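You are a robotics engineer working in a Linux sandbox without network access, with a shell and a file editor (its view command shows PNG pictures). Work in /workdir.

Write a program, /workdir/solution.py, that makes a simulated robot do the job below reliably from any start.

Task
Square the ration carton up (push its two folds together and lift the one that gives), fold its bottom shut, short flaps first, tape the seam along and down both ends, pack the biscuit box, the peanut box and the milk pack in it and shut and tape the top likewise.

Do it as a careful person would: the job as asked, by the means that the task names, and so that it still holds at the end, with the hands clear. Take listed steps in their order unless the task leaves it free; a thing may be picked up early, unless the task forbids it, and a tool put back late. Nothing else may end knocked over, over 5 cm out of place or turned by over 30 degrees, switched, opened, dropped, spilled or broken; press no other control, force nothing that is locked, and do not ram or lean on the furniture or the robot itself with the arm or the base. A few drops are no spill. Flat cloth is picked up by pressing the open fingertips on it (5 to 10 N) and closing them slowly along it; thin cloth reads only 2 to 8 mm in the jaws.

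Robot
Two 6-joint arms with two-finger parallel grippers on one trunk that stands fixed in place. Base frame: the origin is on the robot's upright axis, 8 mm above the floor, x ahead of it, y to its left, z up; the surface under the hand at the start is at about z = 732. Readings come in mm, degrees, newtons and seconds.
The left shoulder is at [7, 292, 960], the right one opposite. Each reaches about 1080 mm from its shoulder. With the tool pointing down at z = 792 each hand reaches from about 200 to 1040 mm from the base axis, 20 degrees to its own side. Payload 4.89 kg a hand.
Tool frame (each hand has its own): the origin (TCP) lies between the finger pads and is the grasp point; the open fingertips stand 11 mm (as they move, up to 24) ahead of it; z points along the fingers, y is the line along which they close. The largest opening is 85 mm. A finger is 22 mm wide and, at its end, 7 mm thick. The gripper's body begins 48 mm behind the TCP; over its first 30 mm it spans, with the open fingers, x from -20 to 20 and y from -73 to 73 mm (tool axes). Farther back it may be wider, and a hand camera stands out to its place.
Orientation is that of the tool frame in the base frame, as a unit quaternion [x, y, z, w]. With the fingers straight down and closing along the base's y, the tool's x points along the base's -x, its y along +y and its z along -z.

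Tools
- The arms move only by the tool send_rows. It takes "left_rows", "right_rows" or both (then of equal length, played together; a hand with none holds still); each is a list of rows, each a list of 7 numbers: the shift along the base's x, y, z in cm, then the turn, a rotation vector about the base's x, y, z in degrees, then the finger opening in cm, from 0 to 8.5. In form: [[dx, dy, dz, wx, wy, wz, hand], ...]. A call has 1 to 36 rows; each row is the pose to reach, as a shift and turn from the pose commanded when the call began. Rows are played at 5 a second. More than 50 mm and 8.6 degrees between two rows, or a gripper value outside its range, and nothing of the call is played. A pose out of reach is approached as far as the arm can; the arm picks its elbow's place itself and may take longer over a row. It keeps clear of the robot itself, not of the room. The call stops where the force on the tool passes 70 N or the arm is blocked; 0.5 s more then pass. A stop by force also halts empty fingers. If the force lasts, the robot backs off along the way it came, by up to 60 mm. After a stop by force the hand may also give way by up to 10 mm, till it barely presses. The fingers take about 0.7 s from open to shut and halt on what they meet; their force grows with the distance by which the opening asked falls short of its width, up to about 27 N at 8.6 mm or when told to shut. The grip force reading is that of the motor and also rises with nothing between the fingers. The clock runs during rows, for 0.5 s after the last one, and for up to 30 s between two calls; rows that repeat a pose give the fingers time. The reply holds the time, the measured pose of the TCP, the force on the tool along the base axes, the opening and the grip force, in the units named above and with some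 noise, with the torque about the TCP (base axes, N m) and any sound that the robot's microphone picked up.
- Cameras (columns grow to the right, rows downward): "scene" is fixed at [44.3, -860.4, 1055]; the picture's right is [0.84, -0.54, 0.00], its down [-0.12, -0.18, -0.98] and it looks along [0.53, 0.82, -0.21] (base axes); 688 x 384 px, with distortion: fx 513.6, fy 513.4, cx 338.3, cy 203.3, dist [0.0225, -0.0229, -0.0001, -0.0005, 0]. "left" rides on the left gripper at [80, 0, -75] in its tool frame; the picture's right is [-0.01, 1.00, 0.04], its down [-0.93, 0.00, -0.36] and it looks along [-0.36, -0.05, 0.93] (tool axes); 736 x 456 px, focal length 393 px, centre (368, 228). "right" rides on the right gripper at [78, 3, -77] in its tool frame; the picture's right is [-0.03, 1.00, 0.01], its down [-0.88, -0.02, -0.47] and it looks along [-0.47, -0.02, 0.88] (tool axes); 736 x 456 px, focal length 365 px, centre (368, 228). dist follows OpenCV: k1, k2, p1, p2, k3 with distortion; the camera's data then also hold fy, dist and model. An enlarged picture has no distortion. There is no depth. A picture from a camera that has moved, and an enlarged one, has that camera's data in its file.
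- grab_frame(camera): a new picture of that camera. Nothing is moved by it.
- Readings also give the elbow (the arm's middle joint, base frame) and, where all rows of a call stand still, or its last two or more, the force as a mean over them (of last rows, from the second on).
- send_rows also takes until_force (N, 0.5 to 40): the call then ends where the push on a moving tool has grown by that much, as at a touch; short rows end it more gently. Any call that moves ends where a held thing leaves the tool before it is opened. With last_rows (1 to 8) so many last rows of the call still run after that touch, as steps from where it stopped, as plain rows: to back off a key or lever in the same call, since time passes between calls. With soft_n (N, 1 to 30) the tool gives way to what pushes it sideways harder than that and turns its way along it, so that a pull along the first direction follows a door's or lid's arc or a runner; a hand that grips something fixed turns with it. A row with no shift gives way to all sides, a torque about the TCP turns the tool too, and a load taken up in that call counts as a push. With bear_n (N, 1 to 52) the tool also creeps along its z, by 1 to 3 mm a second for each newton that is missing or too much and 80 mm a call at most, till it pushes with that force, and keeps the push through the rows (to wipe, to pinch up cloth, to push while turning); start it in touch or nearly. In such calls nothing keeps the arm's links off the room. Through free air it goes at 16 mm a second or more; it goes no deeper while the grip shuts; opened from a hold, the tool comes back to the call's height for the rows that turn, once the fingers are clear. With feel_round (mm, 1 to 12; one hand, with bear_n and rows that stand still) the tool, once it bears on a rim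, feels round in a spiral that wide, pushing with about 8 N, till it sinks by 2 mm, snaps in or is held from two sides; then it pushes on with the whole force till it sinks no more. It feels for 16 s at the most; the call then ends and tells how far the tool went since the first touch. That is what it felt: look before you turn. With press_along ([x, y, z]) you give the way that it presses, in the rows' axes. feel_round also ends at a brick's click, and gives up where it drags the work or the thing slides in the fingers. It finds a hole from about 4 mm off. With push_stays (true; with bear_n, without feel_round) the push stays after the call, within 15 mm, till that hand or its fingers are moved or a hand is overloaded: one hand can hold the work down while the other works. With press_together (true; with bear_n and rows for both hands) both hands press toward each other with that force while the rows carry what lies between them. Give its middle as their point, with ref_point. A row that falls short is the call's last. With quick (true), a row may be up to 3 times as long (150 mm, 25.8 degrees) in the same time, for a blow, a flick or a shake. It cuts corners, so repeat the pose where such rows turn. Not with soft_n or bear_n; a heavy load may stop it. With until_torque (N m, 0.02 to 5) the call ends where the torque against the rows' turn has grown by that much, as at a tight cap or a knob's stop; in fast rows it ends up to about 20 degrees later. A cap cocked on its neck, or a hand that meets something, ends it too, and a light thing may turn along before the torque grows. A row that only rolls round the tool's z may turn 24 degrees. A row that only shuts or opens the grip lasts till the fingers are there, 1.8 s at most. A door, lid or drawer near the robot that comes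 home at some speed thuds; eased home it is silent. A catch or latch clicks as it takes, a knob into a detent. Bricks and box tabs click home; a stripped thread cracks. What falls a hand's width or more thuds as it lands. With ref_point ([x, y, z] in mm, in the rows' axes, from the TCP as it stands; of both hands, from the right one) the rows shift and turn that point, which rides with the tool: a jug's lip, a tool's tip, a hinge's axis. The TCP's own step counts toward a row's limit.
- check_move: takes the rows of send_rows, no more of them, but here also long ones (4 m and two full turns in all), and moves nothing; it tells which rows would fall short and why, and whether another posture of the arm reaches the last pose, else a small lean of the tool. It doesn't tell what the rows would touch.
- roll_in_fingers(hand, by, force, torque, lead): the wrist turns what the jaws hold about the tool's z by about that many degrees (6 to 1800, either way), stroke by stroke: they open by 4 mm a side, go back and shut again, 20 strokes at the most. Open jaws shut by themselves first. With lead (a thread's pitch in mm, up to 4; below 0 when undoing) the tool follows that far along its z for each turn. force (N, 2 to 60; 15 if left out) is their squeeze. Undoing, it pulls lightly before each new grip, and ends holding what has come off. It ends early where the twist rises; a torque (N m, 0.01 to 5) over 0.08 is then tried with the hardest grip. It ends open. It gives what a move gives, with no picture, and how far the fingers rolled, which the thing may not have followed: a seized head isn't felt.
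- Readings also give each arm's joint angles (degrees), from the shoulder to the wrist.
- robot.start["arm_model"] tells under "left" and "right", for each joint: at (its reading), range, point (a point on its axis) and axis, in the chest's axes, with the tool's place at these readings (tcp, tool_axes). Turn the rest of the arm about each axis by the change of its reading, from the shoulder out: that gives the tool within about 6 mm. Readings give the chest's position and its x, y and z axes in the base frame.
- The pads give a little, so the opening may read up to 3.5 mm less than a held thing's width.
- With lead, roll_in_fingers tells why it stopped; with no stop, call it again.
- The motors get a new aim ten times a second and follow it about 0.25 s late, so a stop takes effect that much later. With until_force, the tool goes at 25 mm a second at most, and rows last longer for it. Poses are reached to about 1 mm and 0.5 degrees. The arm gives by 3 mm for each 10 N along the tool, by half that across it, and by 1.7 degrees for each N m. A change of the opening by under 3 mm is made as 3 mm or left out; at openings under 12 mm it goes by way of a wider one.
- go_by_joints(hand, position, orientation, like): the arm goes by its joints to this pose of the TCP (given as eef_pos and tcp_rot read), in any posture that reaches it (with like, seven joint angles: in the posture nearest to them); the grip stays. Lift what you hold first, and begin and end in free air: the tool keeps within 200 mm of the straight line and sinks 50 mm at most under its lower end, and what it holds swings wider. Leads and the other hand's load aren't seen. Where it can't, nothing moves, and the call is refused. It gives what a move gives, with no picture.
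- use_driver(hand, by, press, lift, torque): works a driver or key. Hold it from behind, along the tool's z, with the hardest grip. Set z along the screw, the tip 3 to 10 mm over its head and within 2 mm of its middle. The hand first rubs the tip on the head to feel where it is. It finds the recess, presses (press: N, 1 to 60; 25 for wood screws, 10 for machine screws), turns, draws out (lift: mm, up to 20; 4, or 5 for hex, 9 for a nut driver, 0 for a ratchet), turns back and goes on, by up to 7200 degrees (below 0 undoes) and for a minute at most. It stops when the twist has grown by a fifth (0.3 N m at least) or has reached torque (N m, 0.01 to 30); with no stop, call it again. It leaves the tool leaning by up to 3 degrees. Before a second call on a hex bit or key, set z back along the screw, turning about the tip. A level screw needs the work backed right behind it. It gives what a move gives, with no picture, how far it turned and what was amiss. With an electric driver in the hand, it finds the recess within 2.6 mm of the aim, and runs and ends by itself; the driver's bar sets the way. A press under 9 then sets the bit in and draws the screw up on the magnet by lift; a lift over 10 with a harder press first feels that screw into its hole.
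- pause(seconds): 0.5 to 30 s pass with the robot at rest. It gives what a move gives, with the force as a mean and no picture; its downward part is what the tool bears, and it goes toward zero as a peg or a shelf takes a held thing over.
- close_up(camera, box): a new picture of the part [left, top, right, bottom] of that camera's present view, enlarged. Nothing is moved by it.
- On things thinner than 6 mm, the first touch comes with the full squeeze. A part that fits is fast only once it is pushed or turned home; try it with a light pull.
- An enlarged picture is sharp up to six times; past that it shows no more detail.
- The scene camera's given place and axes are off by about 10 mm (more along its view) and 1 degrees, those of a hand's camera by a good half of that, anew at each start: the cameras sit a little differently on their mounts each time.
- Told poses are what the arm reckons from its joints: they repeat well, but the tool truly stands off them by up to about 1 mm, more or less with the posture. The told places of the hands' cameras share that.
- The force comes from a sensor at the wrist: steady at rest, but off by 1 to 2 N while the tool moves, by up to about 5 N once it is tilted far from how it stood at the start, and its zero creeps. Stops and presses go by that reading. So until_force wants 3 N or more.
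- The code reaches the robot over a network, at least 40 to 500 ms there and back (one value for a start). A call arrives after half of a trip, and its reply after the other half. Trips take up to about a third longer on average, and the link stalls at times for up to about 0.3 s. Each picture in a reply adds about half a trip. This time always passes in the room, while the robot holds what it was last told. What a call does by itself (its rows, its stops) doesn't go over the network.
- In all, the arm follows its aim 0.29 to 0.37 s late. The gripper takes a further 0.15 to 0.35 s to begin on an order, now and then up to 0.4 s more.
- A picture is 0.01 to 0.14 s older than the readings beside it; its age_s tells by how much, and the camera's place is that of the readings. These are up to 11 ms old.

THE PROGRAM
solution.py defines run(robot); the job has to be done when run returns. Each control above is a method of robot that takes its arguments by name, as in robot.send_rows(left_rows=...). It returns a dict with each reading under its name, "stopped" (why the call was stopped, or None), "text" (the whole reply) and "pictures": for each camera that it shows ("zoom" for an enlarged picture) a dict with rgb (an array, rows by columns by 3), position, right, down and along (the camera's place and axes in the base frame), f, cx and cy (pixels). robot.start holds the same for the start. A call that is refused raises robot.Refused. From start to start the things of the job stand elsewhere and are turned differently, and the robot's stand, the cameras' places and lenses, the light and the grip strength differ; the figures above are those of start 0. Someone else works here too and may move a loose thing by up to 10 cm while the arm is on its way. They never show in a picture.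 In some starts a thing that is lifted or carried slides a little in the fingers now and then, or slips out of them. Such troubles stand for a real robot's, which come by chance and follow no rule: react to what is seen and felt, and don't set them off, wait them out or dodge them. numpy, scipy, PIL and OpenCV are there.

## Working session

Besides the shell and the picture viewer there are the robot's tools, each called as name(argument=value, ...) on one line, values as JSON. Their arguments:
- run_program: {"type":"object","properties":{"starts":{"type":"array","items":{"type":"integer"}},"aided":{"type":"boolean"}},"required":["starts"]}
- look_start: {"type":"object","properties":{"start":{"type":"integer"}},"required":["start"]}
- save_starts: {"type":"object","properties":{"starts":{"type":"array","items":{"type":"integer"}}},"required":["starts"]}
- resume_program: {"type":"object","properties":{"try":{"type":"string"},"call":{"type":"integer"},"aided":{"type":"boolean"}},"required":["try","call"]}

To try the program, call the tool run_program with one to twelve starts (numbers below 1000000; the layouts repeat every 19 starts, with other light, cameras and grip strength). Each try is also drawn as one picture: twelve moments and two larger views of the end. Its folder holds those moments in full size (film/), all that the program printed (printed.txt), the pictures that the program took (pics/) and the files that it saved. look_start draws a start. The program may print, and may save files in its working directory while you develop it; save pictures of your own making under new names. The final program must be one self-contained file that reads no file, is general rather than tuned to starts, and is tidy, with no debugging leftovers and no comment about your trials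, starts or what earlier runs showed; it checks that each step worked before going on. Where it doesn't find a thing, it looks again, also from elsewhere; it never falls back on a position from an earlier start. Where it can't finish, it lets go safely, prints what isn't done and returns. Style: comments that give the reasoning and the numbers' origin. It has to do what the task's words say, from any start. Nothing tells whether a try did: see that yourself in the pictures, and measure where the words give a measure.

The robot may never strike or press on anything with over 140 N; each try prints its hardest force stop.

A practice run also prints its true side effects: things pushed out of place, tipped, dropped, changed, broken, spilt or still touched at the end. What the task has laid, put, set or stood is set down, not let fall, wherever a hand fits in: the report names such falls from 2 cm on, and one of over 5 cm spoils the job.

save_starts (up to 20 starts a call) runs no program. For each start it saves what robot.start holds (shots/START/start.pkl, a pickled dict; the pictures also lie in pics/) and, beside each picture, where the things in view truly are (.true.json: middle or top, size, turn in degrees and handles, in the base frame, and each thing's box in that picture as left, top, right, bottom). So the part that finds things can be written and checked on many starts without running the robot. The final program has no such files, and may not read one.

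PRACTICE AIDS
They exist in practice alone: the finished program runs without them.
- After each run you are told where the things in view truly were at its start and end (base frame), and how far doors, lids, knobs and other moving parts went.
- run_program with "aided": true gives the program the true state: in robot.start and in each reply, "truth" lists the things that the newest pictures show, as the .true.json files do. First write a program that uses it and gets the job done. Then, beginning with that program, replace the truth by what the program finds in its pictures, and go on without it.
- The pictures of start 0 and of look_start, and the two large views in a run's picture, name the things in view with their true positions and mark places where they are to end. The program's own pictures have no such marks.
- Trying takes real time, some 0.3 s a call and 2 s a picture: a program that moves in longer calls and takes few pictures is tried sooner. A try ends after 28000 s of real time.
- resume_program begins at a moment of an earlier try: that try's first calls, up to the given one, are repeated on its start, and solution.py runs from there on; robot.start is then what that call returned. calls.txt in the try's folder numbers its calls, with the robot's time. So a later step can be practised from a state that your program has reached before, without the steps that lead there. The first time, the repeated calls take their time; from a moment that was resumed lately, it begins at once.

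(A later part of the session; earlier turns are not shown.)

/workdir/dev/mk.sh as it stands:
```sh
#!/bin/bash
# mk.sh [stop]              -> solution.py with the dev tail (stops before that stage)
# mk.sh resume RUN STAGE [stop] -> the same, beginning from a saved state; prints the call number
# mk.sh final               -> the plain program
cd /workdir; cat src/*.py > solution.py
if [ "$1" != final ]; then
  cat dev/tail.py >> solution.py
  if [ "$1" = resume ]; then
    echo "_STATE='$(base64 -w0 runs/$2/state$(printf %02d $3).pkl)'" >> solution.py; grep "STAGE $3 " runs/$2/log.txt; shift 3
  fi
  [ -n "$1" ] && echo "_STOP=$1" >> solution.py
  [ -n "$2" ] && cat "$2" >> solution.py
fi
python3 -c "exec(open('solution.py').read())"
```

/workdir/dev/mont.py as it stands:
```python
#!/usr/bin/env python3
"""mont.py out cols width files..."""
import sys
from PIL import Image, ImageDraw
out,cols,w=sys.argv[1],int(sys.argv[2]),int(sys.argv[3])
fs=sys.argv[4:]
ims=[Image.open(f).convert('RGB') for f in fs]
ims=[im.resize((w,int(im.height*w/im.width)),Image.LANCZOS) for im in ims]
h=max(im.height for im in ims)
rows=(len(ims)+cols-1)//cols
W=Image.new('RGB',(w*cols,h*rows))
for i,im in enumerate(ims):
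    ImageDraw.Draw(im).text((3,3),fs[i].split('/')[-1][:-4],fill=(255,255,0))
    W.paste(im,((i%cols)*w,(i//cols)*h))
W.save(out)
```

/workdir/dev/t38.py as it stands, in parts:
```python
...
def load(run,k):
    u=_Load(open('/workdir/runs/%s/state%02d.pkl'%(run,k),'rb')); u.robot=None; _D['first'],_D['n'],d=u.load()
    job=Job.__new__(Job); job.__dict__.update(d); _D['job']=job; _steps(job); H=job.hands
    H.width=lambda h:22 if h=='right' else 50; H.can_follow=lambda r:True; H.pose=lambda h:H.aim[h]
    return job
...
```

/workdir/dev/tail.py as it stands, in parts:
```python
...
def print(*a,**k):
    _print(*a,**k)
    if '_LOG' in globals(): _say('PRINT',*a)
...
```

View /workdir/runs/064_start80/film.png

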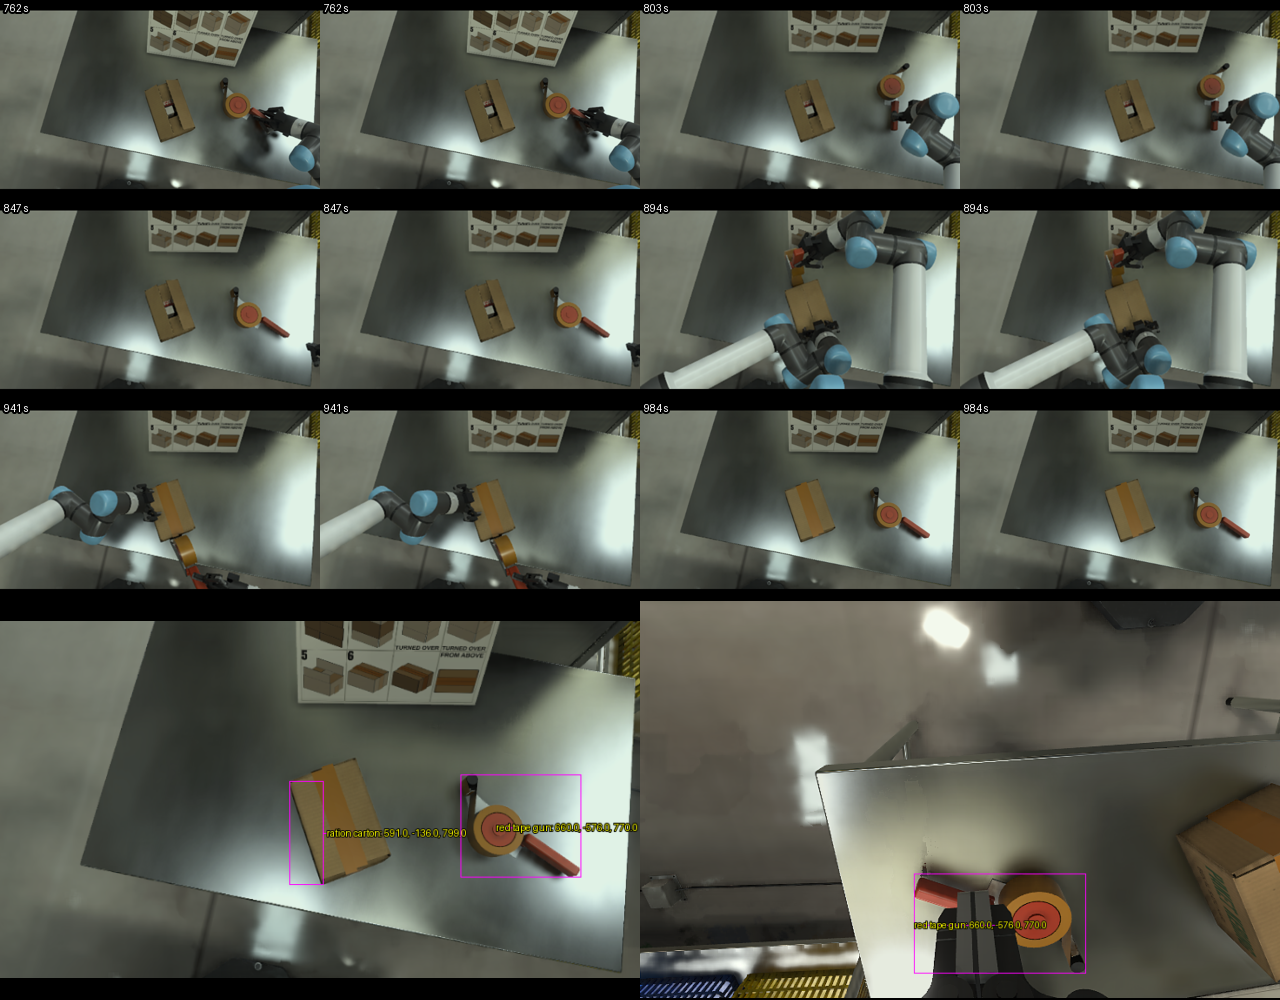

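resume_program(try="061_start80", call=412, aided=true)

```text
start 80: the program ran to its end; ended at 1578 s after 460 calls; force stops 0; side effects: wj gun on the floor; picture: runs/065_start80/film.png
truly, at the start (base frame, mm): ration carton middle [665.0, -163.0, 743.0], turned -117.0 degrees; biscuit box middle [578.0, 8.0, 762.0], turned 9.0 degrees; ration carton inside top [621.0, -141.0, 815.0], turned -117.0 degrees; peanut box middle [635.0, 165.0, 759.0], turned 126.0 degrees; milk pack middle [809.0, 79.0, 789.0], turned 66.0 degrees; ration carton back top flap middle [684.0, -329.0, 752.0], turned to 0.0 degrees (shut 90.0, open 0.0); ration carton back wall middle [603.0, -288.0, 752.0], turned to 178.0 degrees (shut 90.0, open 0.0); ration carton back bottom flap middle [521.0, -247.0, 752.0], turned to 0.0 degrees (shut 90.0, open 0.0); ration carton front top flap middle [747.0, -204.0, 743.0], turned to 0.0 degrees (shut 90.0, open 0.0); red tape gun middle [657.0, -584.0, 770.0], turned 63.0 degrees; ration carton left top flap middle [759.0, -171.0, 749.0], turned to 0.0 degrees (shut 90.0, open 0.0); ration carton left wall middle [681.0, -132.0, 749.0], turned to 2.0 degrees (shut 90.0, open 0.0); ration carton front bottom flap middle [584.0, -122.0, 743.0], turned to 0.0 degrees (shut 90.0, open 0.0); ration carton left bottom flap middle [603.0, -93.0, 749.0], turned to 0.0 degrees (shut 90.0, open 0.0); leaflet middle [990.0, -264.0, 874.0], turned -92.0 degrees
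truly, at the end (base frame, mm): ration carton middle [590.0, -136.0, 799.0], turned 28.0 degrees; peanut box middle [672.0, -174.0, 766.0], turned 117.0 degrees; milk pack middle [622.0, -196.0, 793.0], turned 118.0 degrees
truly, parts that move: ration carton back top flap turns from 90 (shut) to 0 (open) degrees: 0 at the start, 0 to 48.7 on the way, 48.7 at the end; ration carton back wall turns from 90 (shut) to 0 (open) degrees: 178 at the start, 92.4 to 178 on the way, 92.4 at the end; ration carton back bottom flap turns from 90 (shut) to 0 (open) degrees: 0 at the start, 0 to 90.1 on the way, 90.1 at the end; ration carton front top flap turns from 90 (shut) to 0 (open) degrees: 0 at the start, 0 to 45.8 on the way, 45.8 at the end; ration carton left top flap turns from 90 (shut) to 0 (open) degrees: 0 at the start, 0 to 88.5 on the way, 88.5 at the end; ration carton left wall turns from 90 (shut) to 0 (open) degrees: 2 at the start, 2 to 87.6 on the way, 87.6 at the end; ration carton front bottom flap turns from 90 (shut) to 0 (open) degrees: 0 at the start, 0 to 90.1 on the way, 90.1 at the end; ration carton left bottom flap turns from 90 (shut) to 0 (open) degrees: 0 at the start, 0 to 0 on the way, 0 at the end
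Letting go, because dev: slipped.
Letting go, because the gun was not found.
Letting go, because the gun was not found.
Letting go, because the gun was not found.
Not done: tape the top; put the tape gun back; take the hands away
real 887
```

```bash
cd /workdir && head -8 runs/065_start80/log.txt | cut -c1-170; python3 - <<'E'
import pickle
D=pickle.load(open('runs/065_start80/views.pkl','rb'))
print([(n,t['centre'],t['yaw'],t['tilt']) for n,T in D['truth'] for t in T if 'gun' in t['name']][:5])
E
for r in 061 064 065; do sed -n '406,414p' runs/${r}_start80/calls.txt | tr '\n' ';'; echo; done; ls runs/065_start80/film runs/063_start80/film; python3 dev/mont.py dev/m.png 3 480 $(ls runs/065_start80/film/* | head -3) $(ls runs/063_start80/film/* | tail -3)
```

```text
394 # PRINT Letting go, because dev: slipped.
395 t772 T/let_go L(-1.0 -0.8 -0.5) R(0.5 -0.4 0.2) g0,0 w 50.0 21.6 thud, thud, thud 
397 t776 T/locate_carton L(-0.2 1.0 0.3) R(0.5 0.0 -0.3) g36,35 w 0.0 0.0  
398 = W87 B - - - 90 T 88 88 45 48 C[590, -136, 799] y28.0 t90 M[ 626.  -198.5  799. ]
399 # fit locate_carton/put_in_order/persist (624.4 -197.0 740.9 -152.2) [91.8 89.9 89.8 49.4 46.7] 0.88 from (624.5 -197.0 740.9 -152.2)
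401 t779 T/find_leaflet L(-1.4 0.2 -1.3) R(0.0 -0.3 0.5) g36,36 w 0.0 0.0  
403 = W- B - - - 90 T 88 88 45 48 C[590, -136, 799] y28.0 t90
403 # spot find_leaflet/put_in_order/persist (905.5 -267.9 740.9 3.0) 0.76
[]
406 755.7 s grab_frame;407 760.2 s send_rows;408 762.2 s send_rows;409 765.6 s send_rows;410 766.9 s send_rows;411 767.1 s check_move;412 770.4 s send_rows;413 770.7 s check_move;414 773.6 s send_rows;
406 755.7 s grab_frame;407 760.2 s send_rows;408 762.2 s send_rows;409 765.6 s send_rows;410 767.4 s send_rows;411 767.6 s check_move;412 770.9 s send_rows;413 771.3 s check_move;414 774.1 s send_rows;
406 755.7 s grab_frame;407 760.2 s send_rows;408 762.2 s send_rows;409 765.6 s send_rows;410 767.0 s send_rows;411 767.2 s check_move;412 770.6 s send_rows;413 772.4 s send_rows;414 772.9 s check_move;
runs/063_start80/film:
00_0s.png
01_24s.png
02_51s.png
03_94s.png
04_121s.png
05_165s.png
06_218s.png
07_283s.png
08_351s.png
09_498s.png
10_620s.png
11_766s.png

runs/065_start80/film:
00_762s.png
01_804s.png
02_897s.png
03_944s.png
04_994s.png
05_1046s.png
06_1165s.png
07_1229s.png
08_1297s.png
09_1366s.png
10_1516s.png
11_1578s.png
```

View /workdir/dev/m.png

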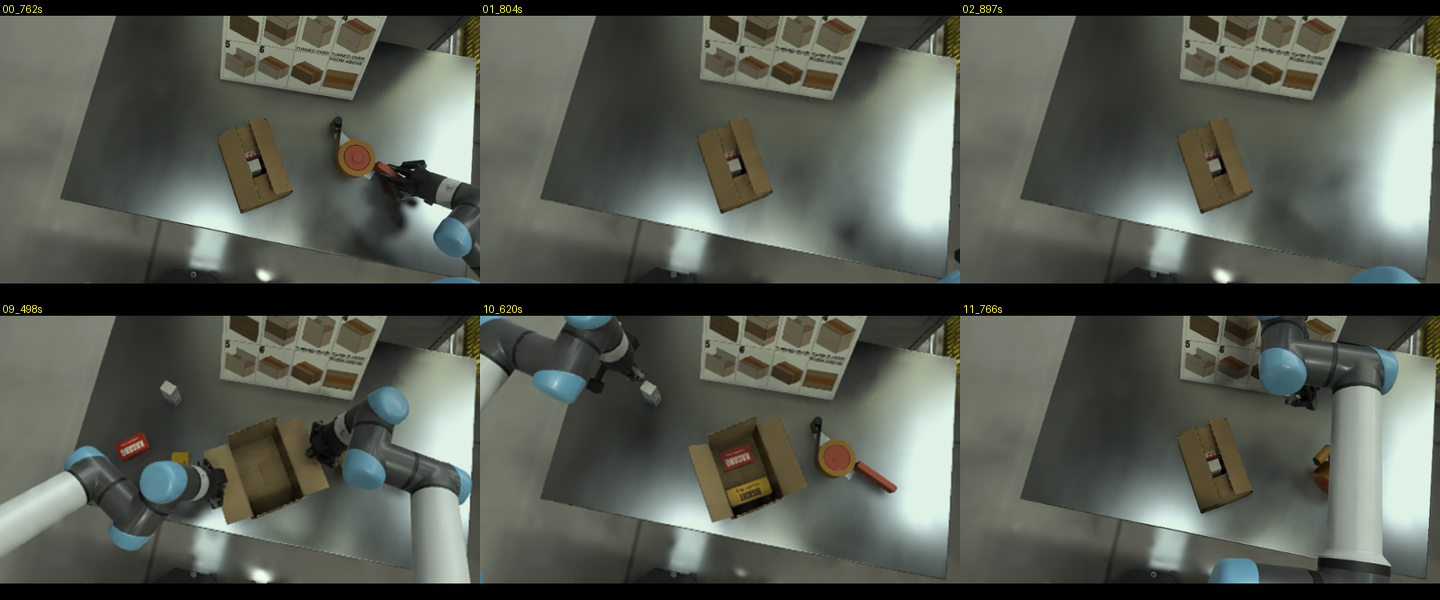

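```bash
cd /workdir && dev/mk.sh && cp -r src /tmp/src_066
```

```text
(no output)
```

run_program(starts=[80,83,92,125,129,134,139,143,138,135], aided=true)

```text
start 80: the program ran to its end; ended at 898 s after 461 calls; force stops 0; side effects: none; picture: runs/066_start80/film.png
truly, at the start (base frame, mm): ration carton middle [665.0, -163.0, 743.0], turned -117.0 degrees; biscuit box middle [578.0, 8.0, 762.0], turned 9.0 degrees; ration carton inside top [621.0, -141.0, 815.0], turned -117.0 degrees; peanut box middle [635.0, 165.0, 759.0], turned 126.0 degrees; milk pack middle [809.0, 79.0, 789.0], turned 66.0 degrees; ration carton back top flap middle [684.0, -329.0, 752.0], turned to 0.0 degrees (shut 90.0, open 0.0); ration carton back wall middle [603.0, -288.0, 752.0], turned to 178.0 degrees (shut 90.0, open 0.0); ration carton back bottom flap middle [521.0, -247.0, 752.0], turned to 0.0 degrees (shut 90.0, open 0.0); ration carton front top flap middle [747.0, -204.0, 743.0], turned to 0.0 degrees (shut 90.0, open 0.0); red tape gun middle [657.0, -584.0, 770.0], turned 63.0 degrees; ration carton left top flap middle [759.0, -171.0, 749.0], turned to 0.0 degrees (shut 90.0, open 0.0); ration carton left wall middle [681.0, -132.0, 749.0], turned to 2.0 degrees (shut 90.0, open 0.0); ration carton front bottom flap middle [584.0, -122.0, 743.0], turned to 0.0 degrees (shut 90.0, open 0.0); ration carton left bottom flap middle [603.0, -93.0, 749.0], turned to 0.0 degrees (shut 90.0, open 0.0); leaflet middle [990.0, -264.0, 874.0], turned -92.0 degrees
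truly, at the end (base frame, mm): ration carton middle [591.0, -135.0, 799.0], turned 28.0 degrees; red tape gun middle [658.0, -582.0, 770.0], turned 63.0 degrees
truly, parts that move: ration carton back top flap turns from 90 (shut) to 0 (open) degrees: 0 at the start, -88.5 to 90.3 on the way, 90.3 at the end; ration carton back wall turns from 90 (shut) to 0 (open) degrees: 178 at the start, 45.2 to 178 on the way, 92.1 at the end; ration carton back bottom flap turns from 90 (shut) to 0 (open) degrees: 0 at the start, 0 to 90.3 on the way, 90 at the end; ration carton front top flap turns from 90 (shut) to 0 (open) degrees: 0 at the start, -87.9 to 90.3 on the way, 90.3 at the end; ration carton left top flap turns from 90 (shut) to 0 (open) degrees: 0 at the start, -0.2 to 147 on the way, 90 at the end; ration carton left wall turns from 90 (shut) to 0 (open) degrees: 2 at the start, 2 to 134.8 on the way, 87.9 at the end; ration carton front bottom flap turns from 90 (shut) to 0 (open) degrees: 0 at the start, -0.2 to 90.3 on the way, 90 at the end; ration carton left bottom flap turns from 90 (shut) to 0 (open) degrees: 0 at the start, 0 to 144.3 on the way, 89.7 at the end
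real 1237

start 83: the program ran to its end; ended at 825 s after 471 calls; force stops 0; side effects: none; picture: runs/066_start83/film.png
truly, at the start (base frame, mm): ration carton middle [699.0, -213.0, 737.0], turned -121.0 degrees; biscuit box middle [608.0, 204.0, 755.0], turned -91.0 degrees; ration carton inside top [657.0, -187.0, 809.0], turned -121.0 degrees; peanut box middle [828.0, -49.0, 752.0], turned -117.0 degrees; milk pack middle [709.0, -28.0, 786.0], turned 4.0 degrees; ration carton back wall middle [627.0, -333.0, 746.0], turned to 178.0 degrees (shut 90.0, open 0.0); ration carton back bottom flap middle [549.0, -286.0, 746.0], turned to 0.0 degrees (shut 90.0, open 0.0); ration carton right bottom flap middle [534.0, -318.0, 739.0], turned to -0.0 degrees (shut 90.0, open 0.0); ration carton back top flap middle [706.0, -380.0, 746.0], turned to 0.0 degrees (shut 90.0, open 0.0); ration carton front bottom flap middle [621.0, -166.0, 737.0], turned to 0.0 degrees (shut 90.0, open 0.0); ration carton left wall middle [717.0, -183.0, 743.0], turned to 2.0 degrees (shut 90.0, open 0.0); ration carton left bottom flap middle [642.0, -138.0, 743.0], turned to 0.0 degrees (shut 90.0, open 0.0); ration carton front top flap middle [778.0, -260.0, 737.0], turned to 0.0 degrees (shut 90.0, open 0.0); ration carton left top flap middle [792.0, -228.0, 743.0], turned to 0.0 degrees (shut 90.0, open 0.0)
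truly, at the end (base frame, mm): ration carton middle [615.0, -110.0, 792.0], turned 28.0 degrees
truly, parts that move: ration carton back wall turns from 90 (shut) to 0 (open) degrees: 178 at the start, 45 to 178 on the way, 92.6 at the end; ration carton back bottom flap turns from 90 (shut) to 0 (open) degrees: 0 at the start, 0 to 90.3 on the way, 90 at the end; ration carton right bottom flap turns from 90 (shut) to 0 (open) degrees: -0 at the start, -0 to 147.2 on the way, 89.7 at the end; ration carton back top flap turns from 90 (shut) to 0 (open) degrees: 0 at the start, -88.8 to 90.3 on the way, 90.3 at the end; ration carton front bottom flap turns from 90 (shut) to 0 (open) degrees: 0 at the start, -0.1 to 90.3 on the way, 90 at the end; ration carton left wall turns from 90 (shut) to 0 (open) degrees: 2 at the start, 2 to 135 on the way, 87.4 at the end; ration carton left bottom flap turns from 90 (shut) to 0 (open) degrees: 0 at the start, 0 to 145.3 on the way, 89.7 at the end; ration carton front top flap turns from 90 (shut) to 0 (open) degrees: 0 at the start, -87.8 to 90.3 on the way, 90.3 at the end
Letting go, because the peanut box was not gripped.
real 1174

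start 92: the program ran to its end; ended at 1099 s after 512 calls; force stops 0; side effects: wj milk broken; picture: runs/066_start92/film.png
truly, at the start (base frame, mm): ration carton middle [501.0, -210.0, 741.0], turned -113.0 degrees; biscuit box middle [307.0, -36.0, 759.0], turned 111.0 degrees; ration carton inside top [456.0, -191.0, 813.0], turned -113.0 degrees; peanut box middle [377.0, 222.0, 756.0], turned 44.0 degrees; milk pack middle [424.0, 64.0, 786.0], turned -26.0 degrees; ration carton back top flap middle [530.0, -375.0, 750.0], turned to 0.0 degrees (shut 90.0, open 0.0); red tape gun middle [621.0, -595.0, 768.0], turned -27.0 degrees; ration carton back wall middle [446.0, -339.0, 750.0], turned to 178.0 degrees (shut 90.0, open 0.0); leaflet middle [776.0, -167.0, 872.0], turned -88.0 degrees; ration carton left bottom flap middle [435.0, -143.0, 748.0], turned to 0.0 degrees (shut 90.0, open 0.0); ration carton left wall middle [515.0, -178.0, 748.0], turned to 2.0 degrees (shut 90.0, open 0.0); ration carton front top flap middle [585.0, -247.0, 741.0], turned to 0.0 degrees (shut 90.0, open 0.0); ration carton left top flap middle [596.0, -213.0, 748.0], turned to 0.0 degrees (shut 90.0, open 0.0); ration carton right bottom flap middle [352.0, -336.0, 744.0], turned to -0.0 degrees (shut 90.0, open 0.0); ration carton back bottom flap middle [362.0, -302.0, 750.0], turned to 0.0 degrees (shut 90.0, open 0.0); ration carton front bottom flap middle [418.0, -174.0, 741.0], turned to 0.0 degrees (shut 90.0, open 0.0)
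truly, at the end (base frame, mm): ration carton middle [481.0, -192.0, 797.0], turned 158.0 degrees; red tape gun middle [620.0, -597.0, 768.0], turned -27.0 degrees
truly, parts that move: ration carton back top flap turns from 90 (shut) to 0 (open) degrees: 0 at the start, -87.9 to 90.3 on the way, 90.3 at the end; ration carton back wall turns from 90 (shut) to 0 (open) degrees: 178 at the start, 45.1 to 178 on the way, 92.7 at the end; ration carton left bottom flap turns from 90 (shut) to 0 (open) degrees: 0 at the start, 0 to 145.3 on the way, 89.7 at the end; ration carton left wall turns from 90 (shut) to 0 (open) degrees: 2 at the start, 2 to 134.9 on the way, 87.3 at the end; ration carton front top flap turns from 90 (shut) to 0 (open) degrees: 0 at the start, -88.1 to 90.3 on the way, 90.3 at the end; ration carton left top flap turns from 90 (shut) to 0 (open) degrees: 0 at the start, 0 to 147.6 on the way, 90 at the end; ration carton right bottom flap turns from 90 (shut) to 0 (open) degrees: -0 at the start, -0 to 147.1 on the way, 89.7 at the end; ration carton back bottom flap turns from 90 (shut) to 0 (open) degrees: 0 at the start, -0.1 to 90.3 on the way, 90 at the end
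Letting go, because the load slipped from the fingers.
real 1477

start 125: the program ran to its end; ended at 837 s after 475 calls; force stops 0; side effects: none; picture: runs/066_start125/film.png
truly, at the start (base frame, mm): ration carton middle [456.0, -147.0, 737.0], turned -78.0 degrees; biscuit box middle [401.0, 203.0, 755.0], turned -81.0 degrees; ration carton inside top [407.0, -157.0, 809.0], turned -78.0 degrees; peanut box middle [333.0, 54.0, 752.0], turned -35.0 degrees; milk pack middle [440.0, 66.0, 784.0], turned -97.0 degrees; red tape gun middle [529.0, -539.0, 764.0], turned 34.0 degrees; ration carton right top flap middle [578.0, -300.0, 739.0], turned to -0.0 degrees (shut 90.0, open 0.0); ration carton right wall middle [492.0, -318.0, 739.0], turned to 2.0 degrees (shut 90.0, open 0.0); ration carton back top flap middle [574.0, -265.0, 746.0], turned to 0.0 degrees (shut 90.0, open 0.0); ration carton back wall middle [485.0, -284.0, 746.0], turned to 178.0 degrees (shut 90.0, open 0.0); ration carton right bottom flap middle [407.0, -336.0, 739.0], turned to -0.0 degrees (shut 90.0, open 0.0); ration carton back bottom flap middle [395.0, -303.0, 746.0], turned to 0.0 degrees (shut 90.0, open 0.0); leaflet middle [797.0, -205.0, 868.0], turned -80.0 degrees; ration carton front top flap middle [545.0, -128.0, 737.0], turned to 0.0 degrees (shut 90.0, open 0.0); ration carton left top flap middle [534.0, -94.0, 743.0], turned to 0.0 degrees (shut 90.0, open 0.0); ration carton left wall middle [448.0, -112.0, 743.0], turned to 2.0 degrees (shut 90.0, open 0.0)
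truly, at the end (base frame, mm): ration carton middle [477.0, -206.0, 792.0], turned 156.0 degrees; red tape gun middle [533.0, -538.0, 764.0], turned 34.0 degrees
truly, parts that move: ration carton right top flap turns from 90 (shut) to 0 (open) degrees: -0 at the start, -0 to 144.7 on the way, 90 at the end; ration carton right wall turns from 90 (shut) to 0 (open) degrees: 2 at the start, 2 to 135 on the way, 87.3 at the end; ration carton back top flap turns from 90 (shut) to 0 (open) degrees: 0 at the start, -87.8 to 90.3 on the way, 90.3 at the end; ration carton back wall turns from 90 (shut) to 0 (open) degrees: 178 at the start, 45 to 178 on the way, 92.7 at the end; ration carton right bottom flap turns from 90 (shut) to 0 (open) degrees: -0 at the start, -0 to 147 on the way, 89.7 at the end; ration carton back bottom flap turns from 90 (shut) to 0 (open) degrees: 0 at the start, -0.6 to 90.4 on the way, 90 at the end; ration carton front top flap turns from 90 (shut) to 0 (open) degrees: 0 at the start, -88.8 to 90.4 on the way, 90.3 at the end; ration carton left top flap turns from 90 (shut) to 0 (open) degrees: 0 at the start, 0 to 147.7 on the way, 90 at the end
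Letting go, because the load slipped from the fingers.
real 1194

start 129: the program ran to its end; ended at 816 s after 438 calls; force stops 0; side effects: none; picture: runs/066_start129/film.png
truly, at the start (base frame, mm): ration carton middle [643.0, -154.0, 741.0], turned -92.0 degrees; biscuit box middle [739.0, 184.0, 758.0], turned 7.0 degrees; ration carton inside top [594.0, -153.0, 813.0], turned -92.0 degrees; peanut box middle [756.0, 61.0, 755.0], turned -12.0 degrees; milk pack middle [866.0, 105.0, 790.0], turned 177.0 degrees; ration carton back bottom flap middle [548.0, -292.0, 750.0], turned to 0.0 degrees (shut 90.0, open 0.0); ration carton front bottom flap middle [552.0, -152.0, 741.0], turned to 0.0 degrees (shut 90.0, open 0.0); ration carton right bottom flap middle [551.0, -327.0, 743.0], turned to -0.0 degrees (shut 90.0, open 0.0); ration carton left bottom flap middle [557.0, -117.0, 747.0], turned to 0.0 degrees (shut 90.0, open 0.0); ration carton back wall middle [639.0, -294.0, 750.0], turned to 178.0 degrees (shut 90.0, open 0.0); ration carton right wall middle [638.0, -329.0, 743.0], turned to 2.0 degrees (shut 90.0, open 0.0); ration carton left wall middle [644.0, -119.0, 747.0], turned to 2.0 degrees (shut 90.0, open 0.0); ration carton back top flap middle [731.0, -297.0, 750.0], turned to 0.0 degrees (shut 90.0, open 0.0); ration carton front top flap middle [735.0, -157.0, 741.0], turned to 0.0 degrees (shut 90.0, open 0.0); ration carton right top flap middle [726.0, -332.0, 743.0], turned to -0.0 degrees (shut 90.0, open 0.0); ration carton left top flap middle [732.0, -122.0, 747.0], turned to 0.0 degrees (shut 90.0, open 0.0)
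truly, at the end (base frame, mm): ration carton middle [622.0, -216.0, 797.0], turned 157.0 degrees; red tape gun middle [628.0, -615.0, 768.0], turned 2.0 degrees
truly, parts that move: ration carton back bottom flap turns from 90 (shut) to 0 (open) degrees: 0 at the start, -1.1 to 90.3 on the way, 90 at the end; ration carton front bottom flap turns from 90 (shut) to 0 (open) degrees: 0 at the start, -1.1 to 90.3 on the way, 90 at the end; ration carton right bottom flap turns from 90 (shut) to 0 (open) degrees: -0 at the start, -0 to 143.6 on the way, 89.7 at the end; ration carton left bottom flap turns from 90 (shut) to 0 (open) degrees: 0 at the start, 0 to 147.5 on the way, 89.7 at the end; ration carton back wall turns from 90 (shut) to 0 (open) degrees: 178 at the start, 45 to 178 on the way, 92.6 at the end; ration carton right wall turns from 90 (shut) to 0 (open) degrees: 2 at the start, 2 to 135 on the way, 87.4 at the end; ration carton left wall turns from 90 (shut) to 0 (open) degrees: 2 at the start, 2 to 135 on the way, 87.4 at the end; ration carton back top flap turns from 90 (shut) to 0 (open) degrees: 0 at the start, -87.5 to 90.3 on the way, 90.3 at the end
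real 1123

start 134: the program ran to its end; ended at 906 s after 466 calls; force stops 0; side effects: none; picture: runs/066_start134/film.png
truly, at the start (base frame, mm): ration carton middle [738.0, -180.0, 745.0], turned -101.0 degrees; biscuit box middle [773.0, 168.0, 763.0], turned 63.0 degrees; ration carton inside top [690.0, -171.0, 816.0], turned -101.0 degrees; peanut box middle [739.0, 0.0, 760.0], turned 74.0 degrees; milk pack middle [610.0, 94.0, 790.0], turned -119.0 degrees; ration carton back wall middle [713.0, -318.0, 753.0], turned to 178.0 degrees (shut 90.0, open 0.0); ration carton right wall middle [706.0, -353.0, 747.0], turned to 2.0 degrees (shut 90.0, open 0.0); ration carton back bottom flap middle [623.0, -301.0, 753.0], turned to 0.0 degrees (shut 90.0, open 0.0); ration carton back top flap middle [802.0, -335.0, 753.0], turned to 0.0 degrees (shut 90.0, open 0.0); ration carton right bottom flap middle [620.0, -336.0, 747.0], turned to -0.0 degrees (shut 90.0, open 0.0); ration carton right top flap middle [792.0, -369.0, 747.0], turned to -0.0 degrees (shut 90.0, open 0.0); ration carton front bottom flap middle [649.0, -163.0, 745.0], turned to 0.0 degrees (shut 90.0, open 0.0); ration carton left wall middle [745.0, -146.0, 751.0], turned to 2.0 degrees (shut 90.0, open 0.0); ration carton front top flap middle [828.0, -197.0, 745.0], turned to 0.0 degrees (shut 90.0, open 0.0); ration carton left bottom flap middle [659.0, -130.0, 751.0], turned to 0.0 degrees (shut 90.0, open 0.0); ration carton left top flap middle [831.0, -162.0, 751.0], turned to 0.0 degrees (shut 90.0, open 0.0)
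truly, at the end (base frame, mm): ration carton middle [767.0, -155.0, 800.0], turned -23.0 degrees
truly, parts that move: ration carton back wall turns from 90 (shut) to 0 (open) degrees: 178 at the start, 45.1 to 178 on the way, 92.7 at the end; ration carton right wall turns from 90 (shut) to 0 (open) degrees: 2 at the start, 2 to 134.9 on the way, 87.3 at the end; ration carton back bottom flap turns from 90 (shut) to 0 (open) degrees: 0 at the start, 0 to 90.3 on the way, 90 at the end; ration carton back top flap turns from 90 (shut) to 0 (open) degrees: 0 at the start, -88.4 to 90.3 on the way, 90.3 at the end; ration carton right bottom flap turns from 90 (shut) to 0 (open) degrees: -0 at the start, -0 to 146.1 on the way, 89.7 at the end; ration carton right top flap turns from 90 (shut) to 0 (open) degrees: -0 at the start, -0.1 to 145.5 on the way, 90 at the end; ration carton front bottom flap turns from 90 (shut) to 0 (open) degrees: 0 at the start, -0.1 to 90.3 on the way, 90 at the end; ration carton left wall turns from 90 (shut) to 0 (open) degrees: 2 at the start, 2 to 134.9 on the way, 87.3 at the end
real 1194

start 139: the program ran to its end; ended at 979 s after 492 calls; force stops 0; side effects: wj biscuits broken; picture: runs/066_start139/film.png
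truly, at the start (base frame, mm): ration carton middle [741.0, -181.0, 737.0], turned -106.0 degrees; biscuit box middle [849.0, 151.0, 756.0], turned -143.0 degrees; ration carton inside top [694.0, -167.0, 809.0], turned -106.0 degrees; peanut box middle [710.0, 22.0, 752.0], turned -140.0 degrees; milk pack middle [733.0, 185.0, 779.0], turned 35.0 degrees; ration carton back bottom flap middle [614.0, -289.0, 746.0], turned to 0.0 degrees (shut 90.0, open 0.0); ration carton right bottom flap middle [608.0, -324.0, 739.0], turned to -0.0 degrees (shut 90.0, open 0.0); ration carton back wall middle [702.0, -315.0, 746.0], turned to 178.0 degrees (shut 90.0, open 0.0); ration carton front bottom flap middle [654.0, -155.0, 737.0], turned to 0.0 degrees (shut 90.0, open 0.0); ration carton back top flap middle [789.0, -341.0, 746.0], turned to 0.0 degrees (shut 90.0, open 0.0); ration carton left bottom flap middle [667.0, -122.0, 743.0], turned to 0.0 degrees (shut 90.0, open 0.0); ration carton left wall middle [751.0, -147.0, 743.0], turned to 2.0 degrees (shut 90.0, open 0.0); ration carton front top flap middle [829.0, -206.0, 737.0], turned to 0.0 degrees (shut 90.0, open 0.0); ration carton left top flap middle [835.0, -172.0, 743.0], turned to 0.0 degrees (shut 90.0, open 0.0)
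truly, at the end (base frame, mm): ration carton middle [731.0, -220.0, 793.0], turned 167.0 degrees
truly, parts that move: ration carton back bottom flap turns from 90 (shut) to 0 (open) degrees: 0 at the start, -0.7 to 90.3 on the way, 90 at the end; ration carton right bottom flap turns from 90 (shut) to 0 (open) degrees: -0 at the start, -0 to 146.5 on the way, 89.7 at the end; ration carton back wall turns from 90 (shut) to 0 (open) degrees: 178 at the start, 45.3 to 178 on the way, 92.7 at the end; ration carton front bottom flap turns from 90 (shut) to 0 (open) degrees: 0 at the start, -0.4 to 90.4 on the way, 90 at the end; ration carton back top flap turns from 90 (shut) to 0 (open) degrees: 0 at the start, -87.5 to 90.1 on the way, 90.1 at the end; ration carton left bottom flap turns from 90 (shut) to 0 (open) degrees: 0 at the start, 0 to 145.9 on the way, 89.7 at the end; ration carton left wall turns from 90 (shut) to 0 (open) degrees: 2 at the start, 2 to 134.7 on the way, 87.3 at the end; ration carton front top flap turns from 90 (shut) to 0 (open) degrees: 0 at the start, -88.3 to 90.3 on the way, 90.3 at the end
Letting go, because the biscuit box was not gripped.
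real 1329

start 143: the program ran to its end; ended at 1155 s after 637 calls; force stops 0; side effects: none; picture: runs/066_start143/film.png
truly, at the start (base frame, mm): ration carton middle [795.0, -145.0, 751.0], turned -55.0 degrees; biscuit box middle [776.0, 143.0, 770.0], turned -137.0 degrees; ration carton inside top [754.0, -174.0, 823.0], turned -55.0 degrees; peanut box middle [642.0, 93.0, 767.0], turned 67.0 degrees; milk pack middle [814.0, 64.0, 798.0], turned -16.0 degrees; ration carton left bottom flap middle [703.0, -166.0, 758.0], turned to 0.0 degrees (shut 90.0, open 0.0); ration carton front bottom flap middle [720.0, -197.0, 751.0], turned to 0.0 degrees (shut 90.0, open 0.0); ration carton back bottom flap middle [800.0, -312.0, 760.0], turned to 0.0 degrees (shut 90.0, open 0.0); ration carton right bottom flap middle [824.0, -338.0, 754.0], turned to -0.0 degrees (shut 90.0, open 0.0); ration carton left wall middle [775.0, -116.0, 758.0], turned to 2.0 degrees (shut 90.0, open 0.0); ration carton back wall middle [875.0, -260.0, 760.0], turned to 178.0 degrees (shut 90.0, open 0.0)
truly, at the end (base frame, mm): ration carton middle [719.0, -70.0, 807.0], turned 158.0 degrees
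truly, parts that move: ration carton left bottom flap turns from 90 (shut) to 0 (open) degrees: 0 at the start, 0 to 148.8 on the way, 89.7 at the end; ration carton front bottom flap turns from 90 (shut) to 0 (open) degrees: 0 at the start, -1.4 to 90.3 on the way, 90 at the end; ration carton back bottom flap turns from 90 (shut) to 0 (open) degrees: 0 at the start, -1.5 to 90.3 on the way, 90 at the end; ration carton right bottom flap turns from 90 (shut) to 0 (open) degrees: -0 at the start, -0 to 143.6 on the way, 89.7 at the end; ration carton left wall turns from 90 (shut) to 0 (open) degrees: 2 at the start, 2 to 134.9 on the way, 87.7 at the end; ration carton back wall turns from 90 (shut) to 0 (open) degrees: 178 at the start, 45.1 to 178 on the way, 92.3 at the end; ration carton left top flap turns from 90 (shut) to 0 (open) degrees: 0 at the start, 0 to 145.1 on the way, 90 at the end; ration carton front top flap turns from 90 (shut) to 0 (open) degrees: 0 at the start, -88.1 to 90.3 on the way, 90.3 at the end
real 1591

start 138: the program ran to its end; ended at 886 s after 453 calls; force stops 0; side effects: none; picture: runs/066_start138/film.png
truly, at the start (base frame, mm): ration carton middle [781.0, -180.0, 746.0], turned -98.0 degrees; biscuit box middle [741.0, 51.0, 766.0], turned 26.0 degrees; ration carton inside top [731.0, -173.0, 818.0], turned -98.0 degrees; peanut box middle [741.0, 138.0, 762.0], turned 30.0 degrees; milk pack middle [588.0, 160.0, 792.0], turned -180.0 degrees; ration carton back bottom flap middle [671.0, -306.0, 755.0], turned to 0.0 degrees (shut 90.0, open 0.0); ration carton right bottom flap middle [669.0, -341.0, 748.0], turned to -0.0 degrees (shut 90.0, open 0.0); ration carton front bottom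 flap middle [690.0, -168.0, 746.0], turned to 0.0 degrees (shut 90.0, open 0.0); ration carton left bottom flap middle [699.0, -133.0, 752.0], turned to 0.0 degrees (shut 90.0, open 0.0); ration carton back wall middle [761.0, -319.0, 755.0], turned to 178.0 degrees (shut 90.0, open 0.0); ration carton left wall middle [785.0, -146.0, 752.0], turned to 2.0 degrees (shut 90.0, open 0.0); ration carton back top flap middle [851.0, -332.0, 755.0], turned to 0.0 degrees (shut 90.0, open 0.0); ration carton front top flap middle [871.0, -193.0, 746.0], turned to 0.0 degrees (shut 90.0, open 0.0)
truly, at the end (base frame, mm): ration carton middle [707.0, -195.0, 801.0], turned 167.0 degrees
truly, parts that move: ration carton back bottom flap turns from 90 (shut) to 0 (open) degrees: 0 at the start, 0 to 90.3 on the way, 90 at the end; ration carton right bottom flap turns from 90 (shut) to 0 (open) degrees: -0 at the start, -0 to 146.9 on the way, 89.7 at the end; ration carton front bottom flap turns from 90 (shut) to 0 (open) degrees: 0 at the start, 0 to 90.3 on the way, 90 at the end; ration carton left bottom flap turns from 90 (shut) to 0 (open) degrees: 0 at the start, 0 to 145.3 on the way, 89.7 at the end; ration carton back wall turns from 90 (shut) to 0 (open) degrees: 178 at the start, 45 to 178 on the way, 92.2 at the end; ration carton left wall turns from 90 (shut) to 0 (open) degrees: 2 at the start, 2 to 135 on the way, 87.8 at the end; ration carton back top flap turns from 90 (shut) to 0 (open) degrees: 0 at the start, -87.6 to 90.3 on the way, 90.3 at the end; ration carton front top flap turns from 90 (shut) to 0 (open) degrees: 0 at the start, -88.5 to 90.3 on the way, 90.3 at the end
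real 1220

start 135: the program ran to its end; ended at 802 s after 442 calls; force stops 0; side effects: none; picture: runs/066_start135/film.png
truly, at the start (base frame, mm): ration carton middle [646.0, -164.0, 744.0], turned -23.0 degrees; biscuit box middle [537.0, 94.0, 761.0], turned 79.0 degrees; ration carton inside top [627.0, -210.0, 816.0], turned -23.0 degrees; peanut box middle [704.0, 208.0, 758.0], turned -176.0 degrees; milk pack middle [670.0, 80.0, 788.0], turned -14.0 degrees; red tape gun middle [649.0, -475.0, 771.0], turned -25.0 degrees; ration carton back bottom flap middle [741.0, -302.0, 753.0], turned to 0.0 degrees (shut 90.0, open 0.0); ration carton front bottom flap middle [611.0, -248.0, 744.0], turned to 0.0 degrees (shut 90.0, open 0.0); ration carton left bottom flap middle [580.0, -231.0, 750.0], turned to 0.0 degrees (shut 90.0, open 0.0); ration carton right bottom flap middle [774.0, -312.0, 746.0], turned to -0.0 degrees (shut 90.0, open 0.0); ration carton left top flap middle [647.0, -70.0, 750.0], turned to 0.0 degrees (shut 90.0, open 0.0); ration carton back wall middle [776.0, -217.0, 753.0], turned to 178.0 degrees (shut 90.0, open 0.0); ration carton front top flap middle [681.0, -79.0, 744.0], turned to 0.0 degrees (shut 90.0, open 0.0); ration carton left wall middle [614.0, -150.0, 750.0], turned to 2.0 degrees (shut 90.0, open 0.0); ration carton back top flap middle [811.0, -133.0, 753.0], turned to 0.0 degrees (shut 90.0, open 0.0)
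truly, at the end (base frame, mm): ration carton middle [699.0, -48.0, 800.0], turned -163.0 degrees; ration carton back top flap middle [661.0, 53.0, 855.0], turned to 90.3 degrees (shut 90.0, open 0.0)
truly, parts that move: ration carton back bottom flap turns from 90 (shut) to 0 (open) degrees: 0 at the start, -1.5 to 90.3 on the way, 90 at the end; ration carton front bottom flap turns from 90 (shut) to 0 (open) degrees: 0 at the start, -1.3 to 90.4 on the way, 90 at the end; ration carton left bottom flap turns from 90 (shut) to 0 (open) degrees: 0 at the start, 0 to 146.7 on the way, 89.7 at the end; ration carton right bottom flap turns from 90 (shut) to 0 (open) degrees: -0 at the start, -0 to 144.8 on the way, 89.7 at the end; ration carton left top flap turns from 90 (shut) to 0 (open) degrees: 0 at the start, 0 to 145.8 on the way, 90 at the end; ration carton back wall turns from 90 (shut) to 0 (open) degrees: 178 at the start, 45.2 to 178 on the way, 92.7 at the end; ration carton front top flap turns from 90 (shut) to 0 (open) degrees: 0 at the start, -87.8 to 90.3 on the way, 90.3 at the end; ration carton left wall turns from 90 (shut) to 0 (open) degrees: 2 at the start, 2 to 134.8 on the way, 87.3 at the end
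real 1081
```

```bash
cd /workdir; for r in 139 83; do echo == $r; grep -B12 -A14 "PRINT Letting" runs/066_start$r/log.txt | grep -v "spot\| = W\| T/loc" | cut -c1-175; done; grep -n crack runs/066*/log.txt | cut -c1-170
```

```text
== 139
286 t530 T/hover L(1.3 0.2 -1.0) R(-0.5 0.0 0.1) g0,0 w 63.7 63.7  
287 # fit still_there/hover/take (850.4 149.8 735.0 -142.6) [119.   47.1  42.1] 0.93 from (849.3 149.7 735.0 -142.6)
287 # fit still_there/hover/take (851.3 150.5 735.0 37.4) [117.   47.1  41.9] 0.95 from 
287 # still biscuit box hover/take/pick_up 0.93
288 t536 take/pick_up/pack L(1.1 -0.2 -1.1) R(-0.4 0.1 0.1) g0,0 w 63.7 63.7  
289 t539 grip/take/pick_up L(0.7 0.4 -1.3) R(-0.5 -0.2 0.0) g0,0 w 43.9 63.7 crack ['stopped in row 3 (left hand): the held thing left the tool']
290 t540 carry_on/grip/take L(1.0 0.5 -1.0) R(-0.5 -0.3 0.2) g0,0 w 43.9 63.7  
291 t542 carry_on/grip/take L(0.6 0.5 -0.4) R(-0.4 -0.2 0.3) g0,0 w 43.9 63.7  
292 t544 grip/take/pick_up L(0.7 0.4 -0.4) R(-0.4 -0.1 0.1) g0,0 w 51.1 63.7  
293 t546 grip/take/pick_up L(0.4 0.4 -0.8) R(-0.6 -0.1 0.0) g0,0 w 41.0 63.7  
293 # PRINT Letting go, because the biscuit box was not gripped.
294 t549 let_go/persist L(1.4 0.0 -1.9) R(-0.3 0.0 -0.3) g0,0 w 41.0 63.7  
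296 t553 T/let_go L(0.6 -1.0 -1.0) R(-0.3 0.2 -0.2) g0,0 w 41.0 63.7  
300 # fit locate_carton/put_in_order/persist (727.6 -194.6 735.0 169.5) [ 91.6  -0.3   1.5 -51.8 -50.8] 0.76 from (727.4 -194.5 735.0 169.3)
309 # fit locate/find_again/plan (850.2 148.4 735.0 -142.6) [117.3  41.7  41.7] 0.96 from 
309 # plan pick 13 left
== 83
304 # fit locate/find_again/plan (827.1 -49.7 735.0 63.2) [86.4 50.5 34.5] 0.91 from 
304 # plan pick 26 right
306 t505 T/hover L(0.2 1.4 1.1) R(-1.0 -0.4 0.4) g0,0 w 67.2 66.9  
307 # fit still_there/hover/take (828.0 -49.4 735.0 63.4) [86.1 50.2 34.5] 0.88 from (827.1 -49.7 735.0 63.2)
307 # fit still_there/hover/take (828.6 -48.1 735.0 63.4) [91.3 50.7 32.5] 0.93 from 
307 # still peanut box hover/take/pick_up 0.88
308 t511 take/pick_up/pack L(0.3 1.2 1.1) R(0.2 -0.4 0.3) g0,0 w 67.2 66.9  
309 t512 grip/take/pick_up L(0.3 1.4 1.0) R(0.1 -1.0 -0.1) g0,0 w 67.2 46.8  
310 t514 grip/take/pick_up L(0.1 1.3 0.9) R(0.2 -0.8 -0.4) g0,0 w 67.2 54.9  
311 t516 grip/take/pick_up L(-0.1 1.5 0.9) R(0.0 -0.9 -0.2) g0,0 w 67.2 44.7  
311 # PRINT Letting go, because the peanut box was not gripped.
312 t519 let_go/persist L(0.2 1.4 1.0) R(-0.2 -0.2 -0.3) g0,0 w 67.2 44.7  
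314 t524 T/let_go L(0.3 1.6 0.7) R(0.0 0.4 0.0) g0,0 w 67.2 44.7  
317 = MOVED peanut box (array([828., -49., 752.]), -117.0, 0) -> (array([843.,  30., 752.]), -115.0, 0)
318 # fit locate_carton/put_in_order/persist (621.2 -196.5 735.0 -151.3) [ 92.4  -0.6  -0.2 -52.3 -51.1] 0.83 from (620.8 -196.4 735.0 -151.5)
327 # fit locate/find_again/plan (842.7 29.8 735.0 64.5) [86.7 50.5 34.3] 0.91 from 
327 # plan pick 35 left
runs/066_start139/log.txt:304:289 t539 grip/take/pick_up L(0.7 0.4 -1.3) R(-0.5 -0.2 0.0) g0,0 w 43.9 63.7 crack ['stopped in row 3 (left hand): the held thing left the t
```

```bash
cd /workdir && sed -n '/STAGE 13/,/STAGE 14/p' runs/066_start92/log.txt | grep -v "spot\| = W\| T/loc" | cut -c1-175; grep -B3 "PRINT Letting" runs/066_start92/log.txt runs/066_start125/log.txt -h | cut -c1-170
```

```text
337 # STAGE 13 pack the milk pack
346 # fit locate/find_again/plan (424.5 63.9 739.3 154.4) [42.2 34.2 92.5] 0.95 from 
346 # plan pick 27 right
348 t726 T/hover L(0.0 -0.1 0.2) R(0.5 2.3 -0.2) g0,0 w 50.8 50.0  
349 # fit still_there/hover/take (424.8 64.4 739.3 155.0) [41.1 34.5 91.6] 0.91 from (424.5 63.9 739.3 154.4)
349 # fit still_there/hover/take (316.5 -44.1 739.3 0.0) [40 33 95] 0.00 from 
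349 # still milk pack hover/take/pick_up 0.91
350 t732 take/pick_up/pack L(-0.2 0.1 0.0) R(0.5 1.8 -0.3) g0,0 w 50.8 50.0  
351 t734 grip/take/pick_up L(-0.2 -0.1 0.1) R(-0.4 1.8 1.6) g0,12 w 50.8 32.4  
352 t737 pick_up/pack/persist L(-0.2 0.0 0.1) R(0.7 2.4 -2.1) g0,12 w 50.8 32.4  
354 t742 T/pack L(-0.1 0.1 0.2) R(0.4 0.9 -0.7) g0,0 w 50.8 29.5 thud ['stopped in row 12 (right hand): the held thing left the tool']
354 # PRINT Letting go, because the load slipped from the fingers.
356 t747 T/let_go L(0.0 0.2 -0.2) R(-0.3 -0.1 0.0) g0,0 w 50.8 29.5  
359 = MOVED milk pack (array([424.,  64., 786.]), -26.0, 0) -> (array([508., 118., 757.]), -41.0, 90)
360 # fit locate_carton/put_in_order/persist (536.0 -115.8 739.3 166.3) [ 92.8   0.7   0.  -50.6 -50.9] 0.79 from (536.1 -115.9 739.3 166.3)
362 t756 T/lies_in_carton L(0.5 0.3 0.5) R(-0.1 0.3 -0.3) g32,31 w 0.0 0.0  
365 t762 T/lies_in_carton L(-1.1 0.1 -0.5) R(-0.4 0.0 -0.4) g31,32 w 0.0 0.0  
368 t767 T/find_again L(-0.1 0.0 -0.1) R(0.1 -0.3 -0.5) g31,31 w 0.0 0.0  
371 t771 T/find_again L(-0.1 -0.3 0.0) R(-0.3 -0.1 -0.2) g31,32 w 0.0 0.0  
381 # fit locate/search/find_again (486.4 113.1 739.3 -130.8) [39.4 31.9 99.5] 0.61 from 
381 # fit locate/search/find_again (509.2 117.1 739.3 -131.0) [92.4 42.3 34.2] 0.95 from 
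381 # fit locate/search/find_again (513.3 113.5 739.3 -130.9) [92.2 31.5 34.4] 0.80 from 
381 # plan pick 20 left
383 t792 T/hover L(-1.2 -0.1 -0.6) R(0.1 -0.3 -0.3) g0,0 w 58.3 58.9  
384 # fit still_there/hover/take (507.6 117.5 739.3 -131.3) [92.  42.7 34.2] 0.85 from (509.2 117.1 739.3 -131.0)
384 # fit still_there/hover/take (489.4 102.7 739.3 90.9) [86.6 41.6 34.7] 0.67 from 
384 # still milk pack hover/take/pick_up 0.85
385 t799 take/pick_up/pack L(-1.0 0.1 -0.8) R(0.1 -0.2 -0.3) g0,0 w 58.3 58.9  
386 t801 grip/take/pick_up L(-0.8 -0.2 0.0) R(-0.3 -0.5 -0.2) g11,0 w 40.9 58.9  
387 t803 pick_up/pack/persist L(-1.3 -0.1 -2.6) R(0.0 -0.4 -0.5) g11,0 w 40.9 58.9  
389 t809 T/pack L(-0.6 -0.3 -2.3) R(0.1 -0.3 -0.1) g11,0 w 40.9 58.9  
390 t811 pack/persist L(-0.4 -0.7 -2.2) R(0.4 -0.3 0.1) g11,0 w 40.9 58.9  
391 t817 pack/persist L(-0.3 -0.5 -1.8) R(0.6 -0.6 0.0) g11,0 w 40.9 58.9  
392 t821 touch/pack/persist L(-0.4 -0.4 -2.2) R(0.2 -0.1 -0.1) g11,0 w 40.9 58.9  ['stopped in row 14 (left hand): touch']
393 t823 grip/release/pack L(-0.5 -0.5 -0.8) R(0.3 -0.4 -0.2) g0,0 w 59.2 58.9  
394 t826 pack/persist L(-0.6 -0.6 -0.7) R(0.3 -0.1 -0.1) g0,0 w 59.2 58.9  
397 = MOVED milk pack (array([508., 118., 757.]), -41.0, 90) -> (array([ 537., -116.,  800.]), -104.0, 94)
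398 # fit locate_carton/pack/persist (536.2 -115.6 739.3 166.3) [ 92.8   0.4   0.1 -51.1 -50.9] 0.80 from (536.0 -115.8 739.3 166.3)
398 # STAGE 14 slide the full carton to where there is room
351 t734 grip/take/pick_up L(-0.2 -0.1 0.1) R(-0.4 1.8 1.6) g0,12 w 50.8 32.4  
352 t737 pick_up/pack/persist L(-0.2 0.0 0.1) R(0.7 2.4 -2.1) g0,12 w 50.8 32.4  
354 t742 T/pack L(-0.1 0.1 0.2) R(0.4 0.9 -0.7) g0,0 w 50.8 29.5 thud ['stopped in row 12 (right hand): the held thing left the tool']
354 # PRINT Letting go, because the load slipped from the fingers.
--
287 t474 take/pick_up/pack L(-0.3 0.1 0.9) R(-0.1 1.5 0.3) g0,0 w 62.3 62.6  
288 t476 grip/take/pick_up L(-0.1 -0.1 1.3) R(-0.2 1.5 0.4) g8,0 w 44.6 62.6  
289 t478 pick_up/pack/persist L(0.7 -0.1 -0.1) R(-0.2 1.1 0.1) g0,0 w 41.0 62.6  ['stopped in row 5 (left hand): the held thing left the tool']
289 # PRINT Letting go, because the load slipped from the fingers.
```

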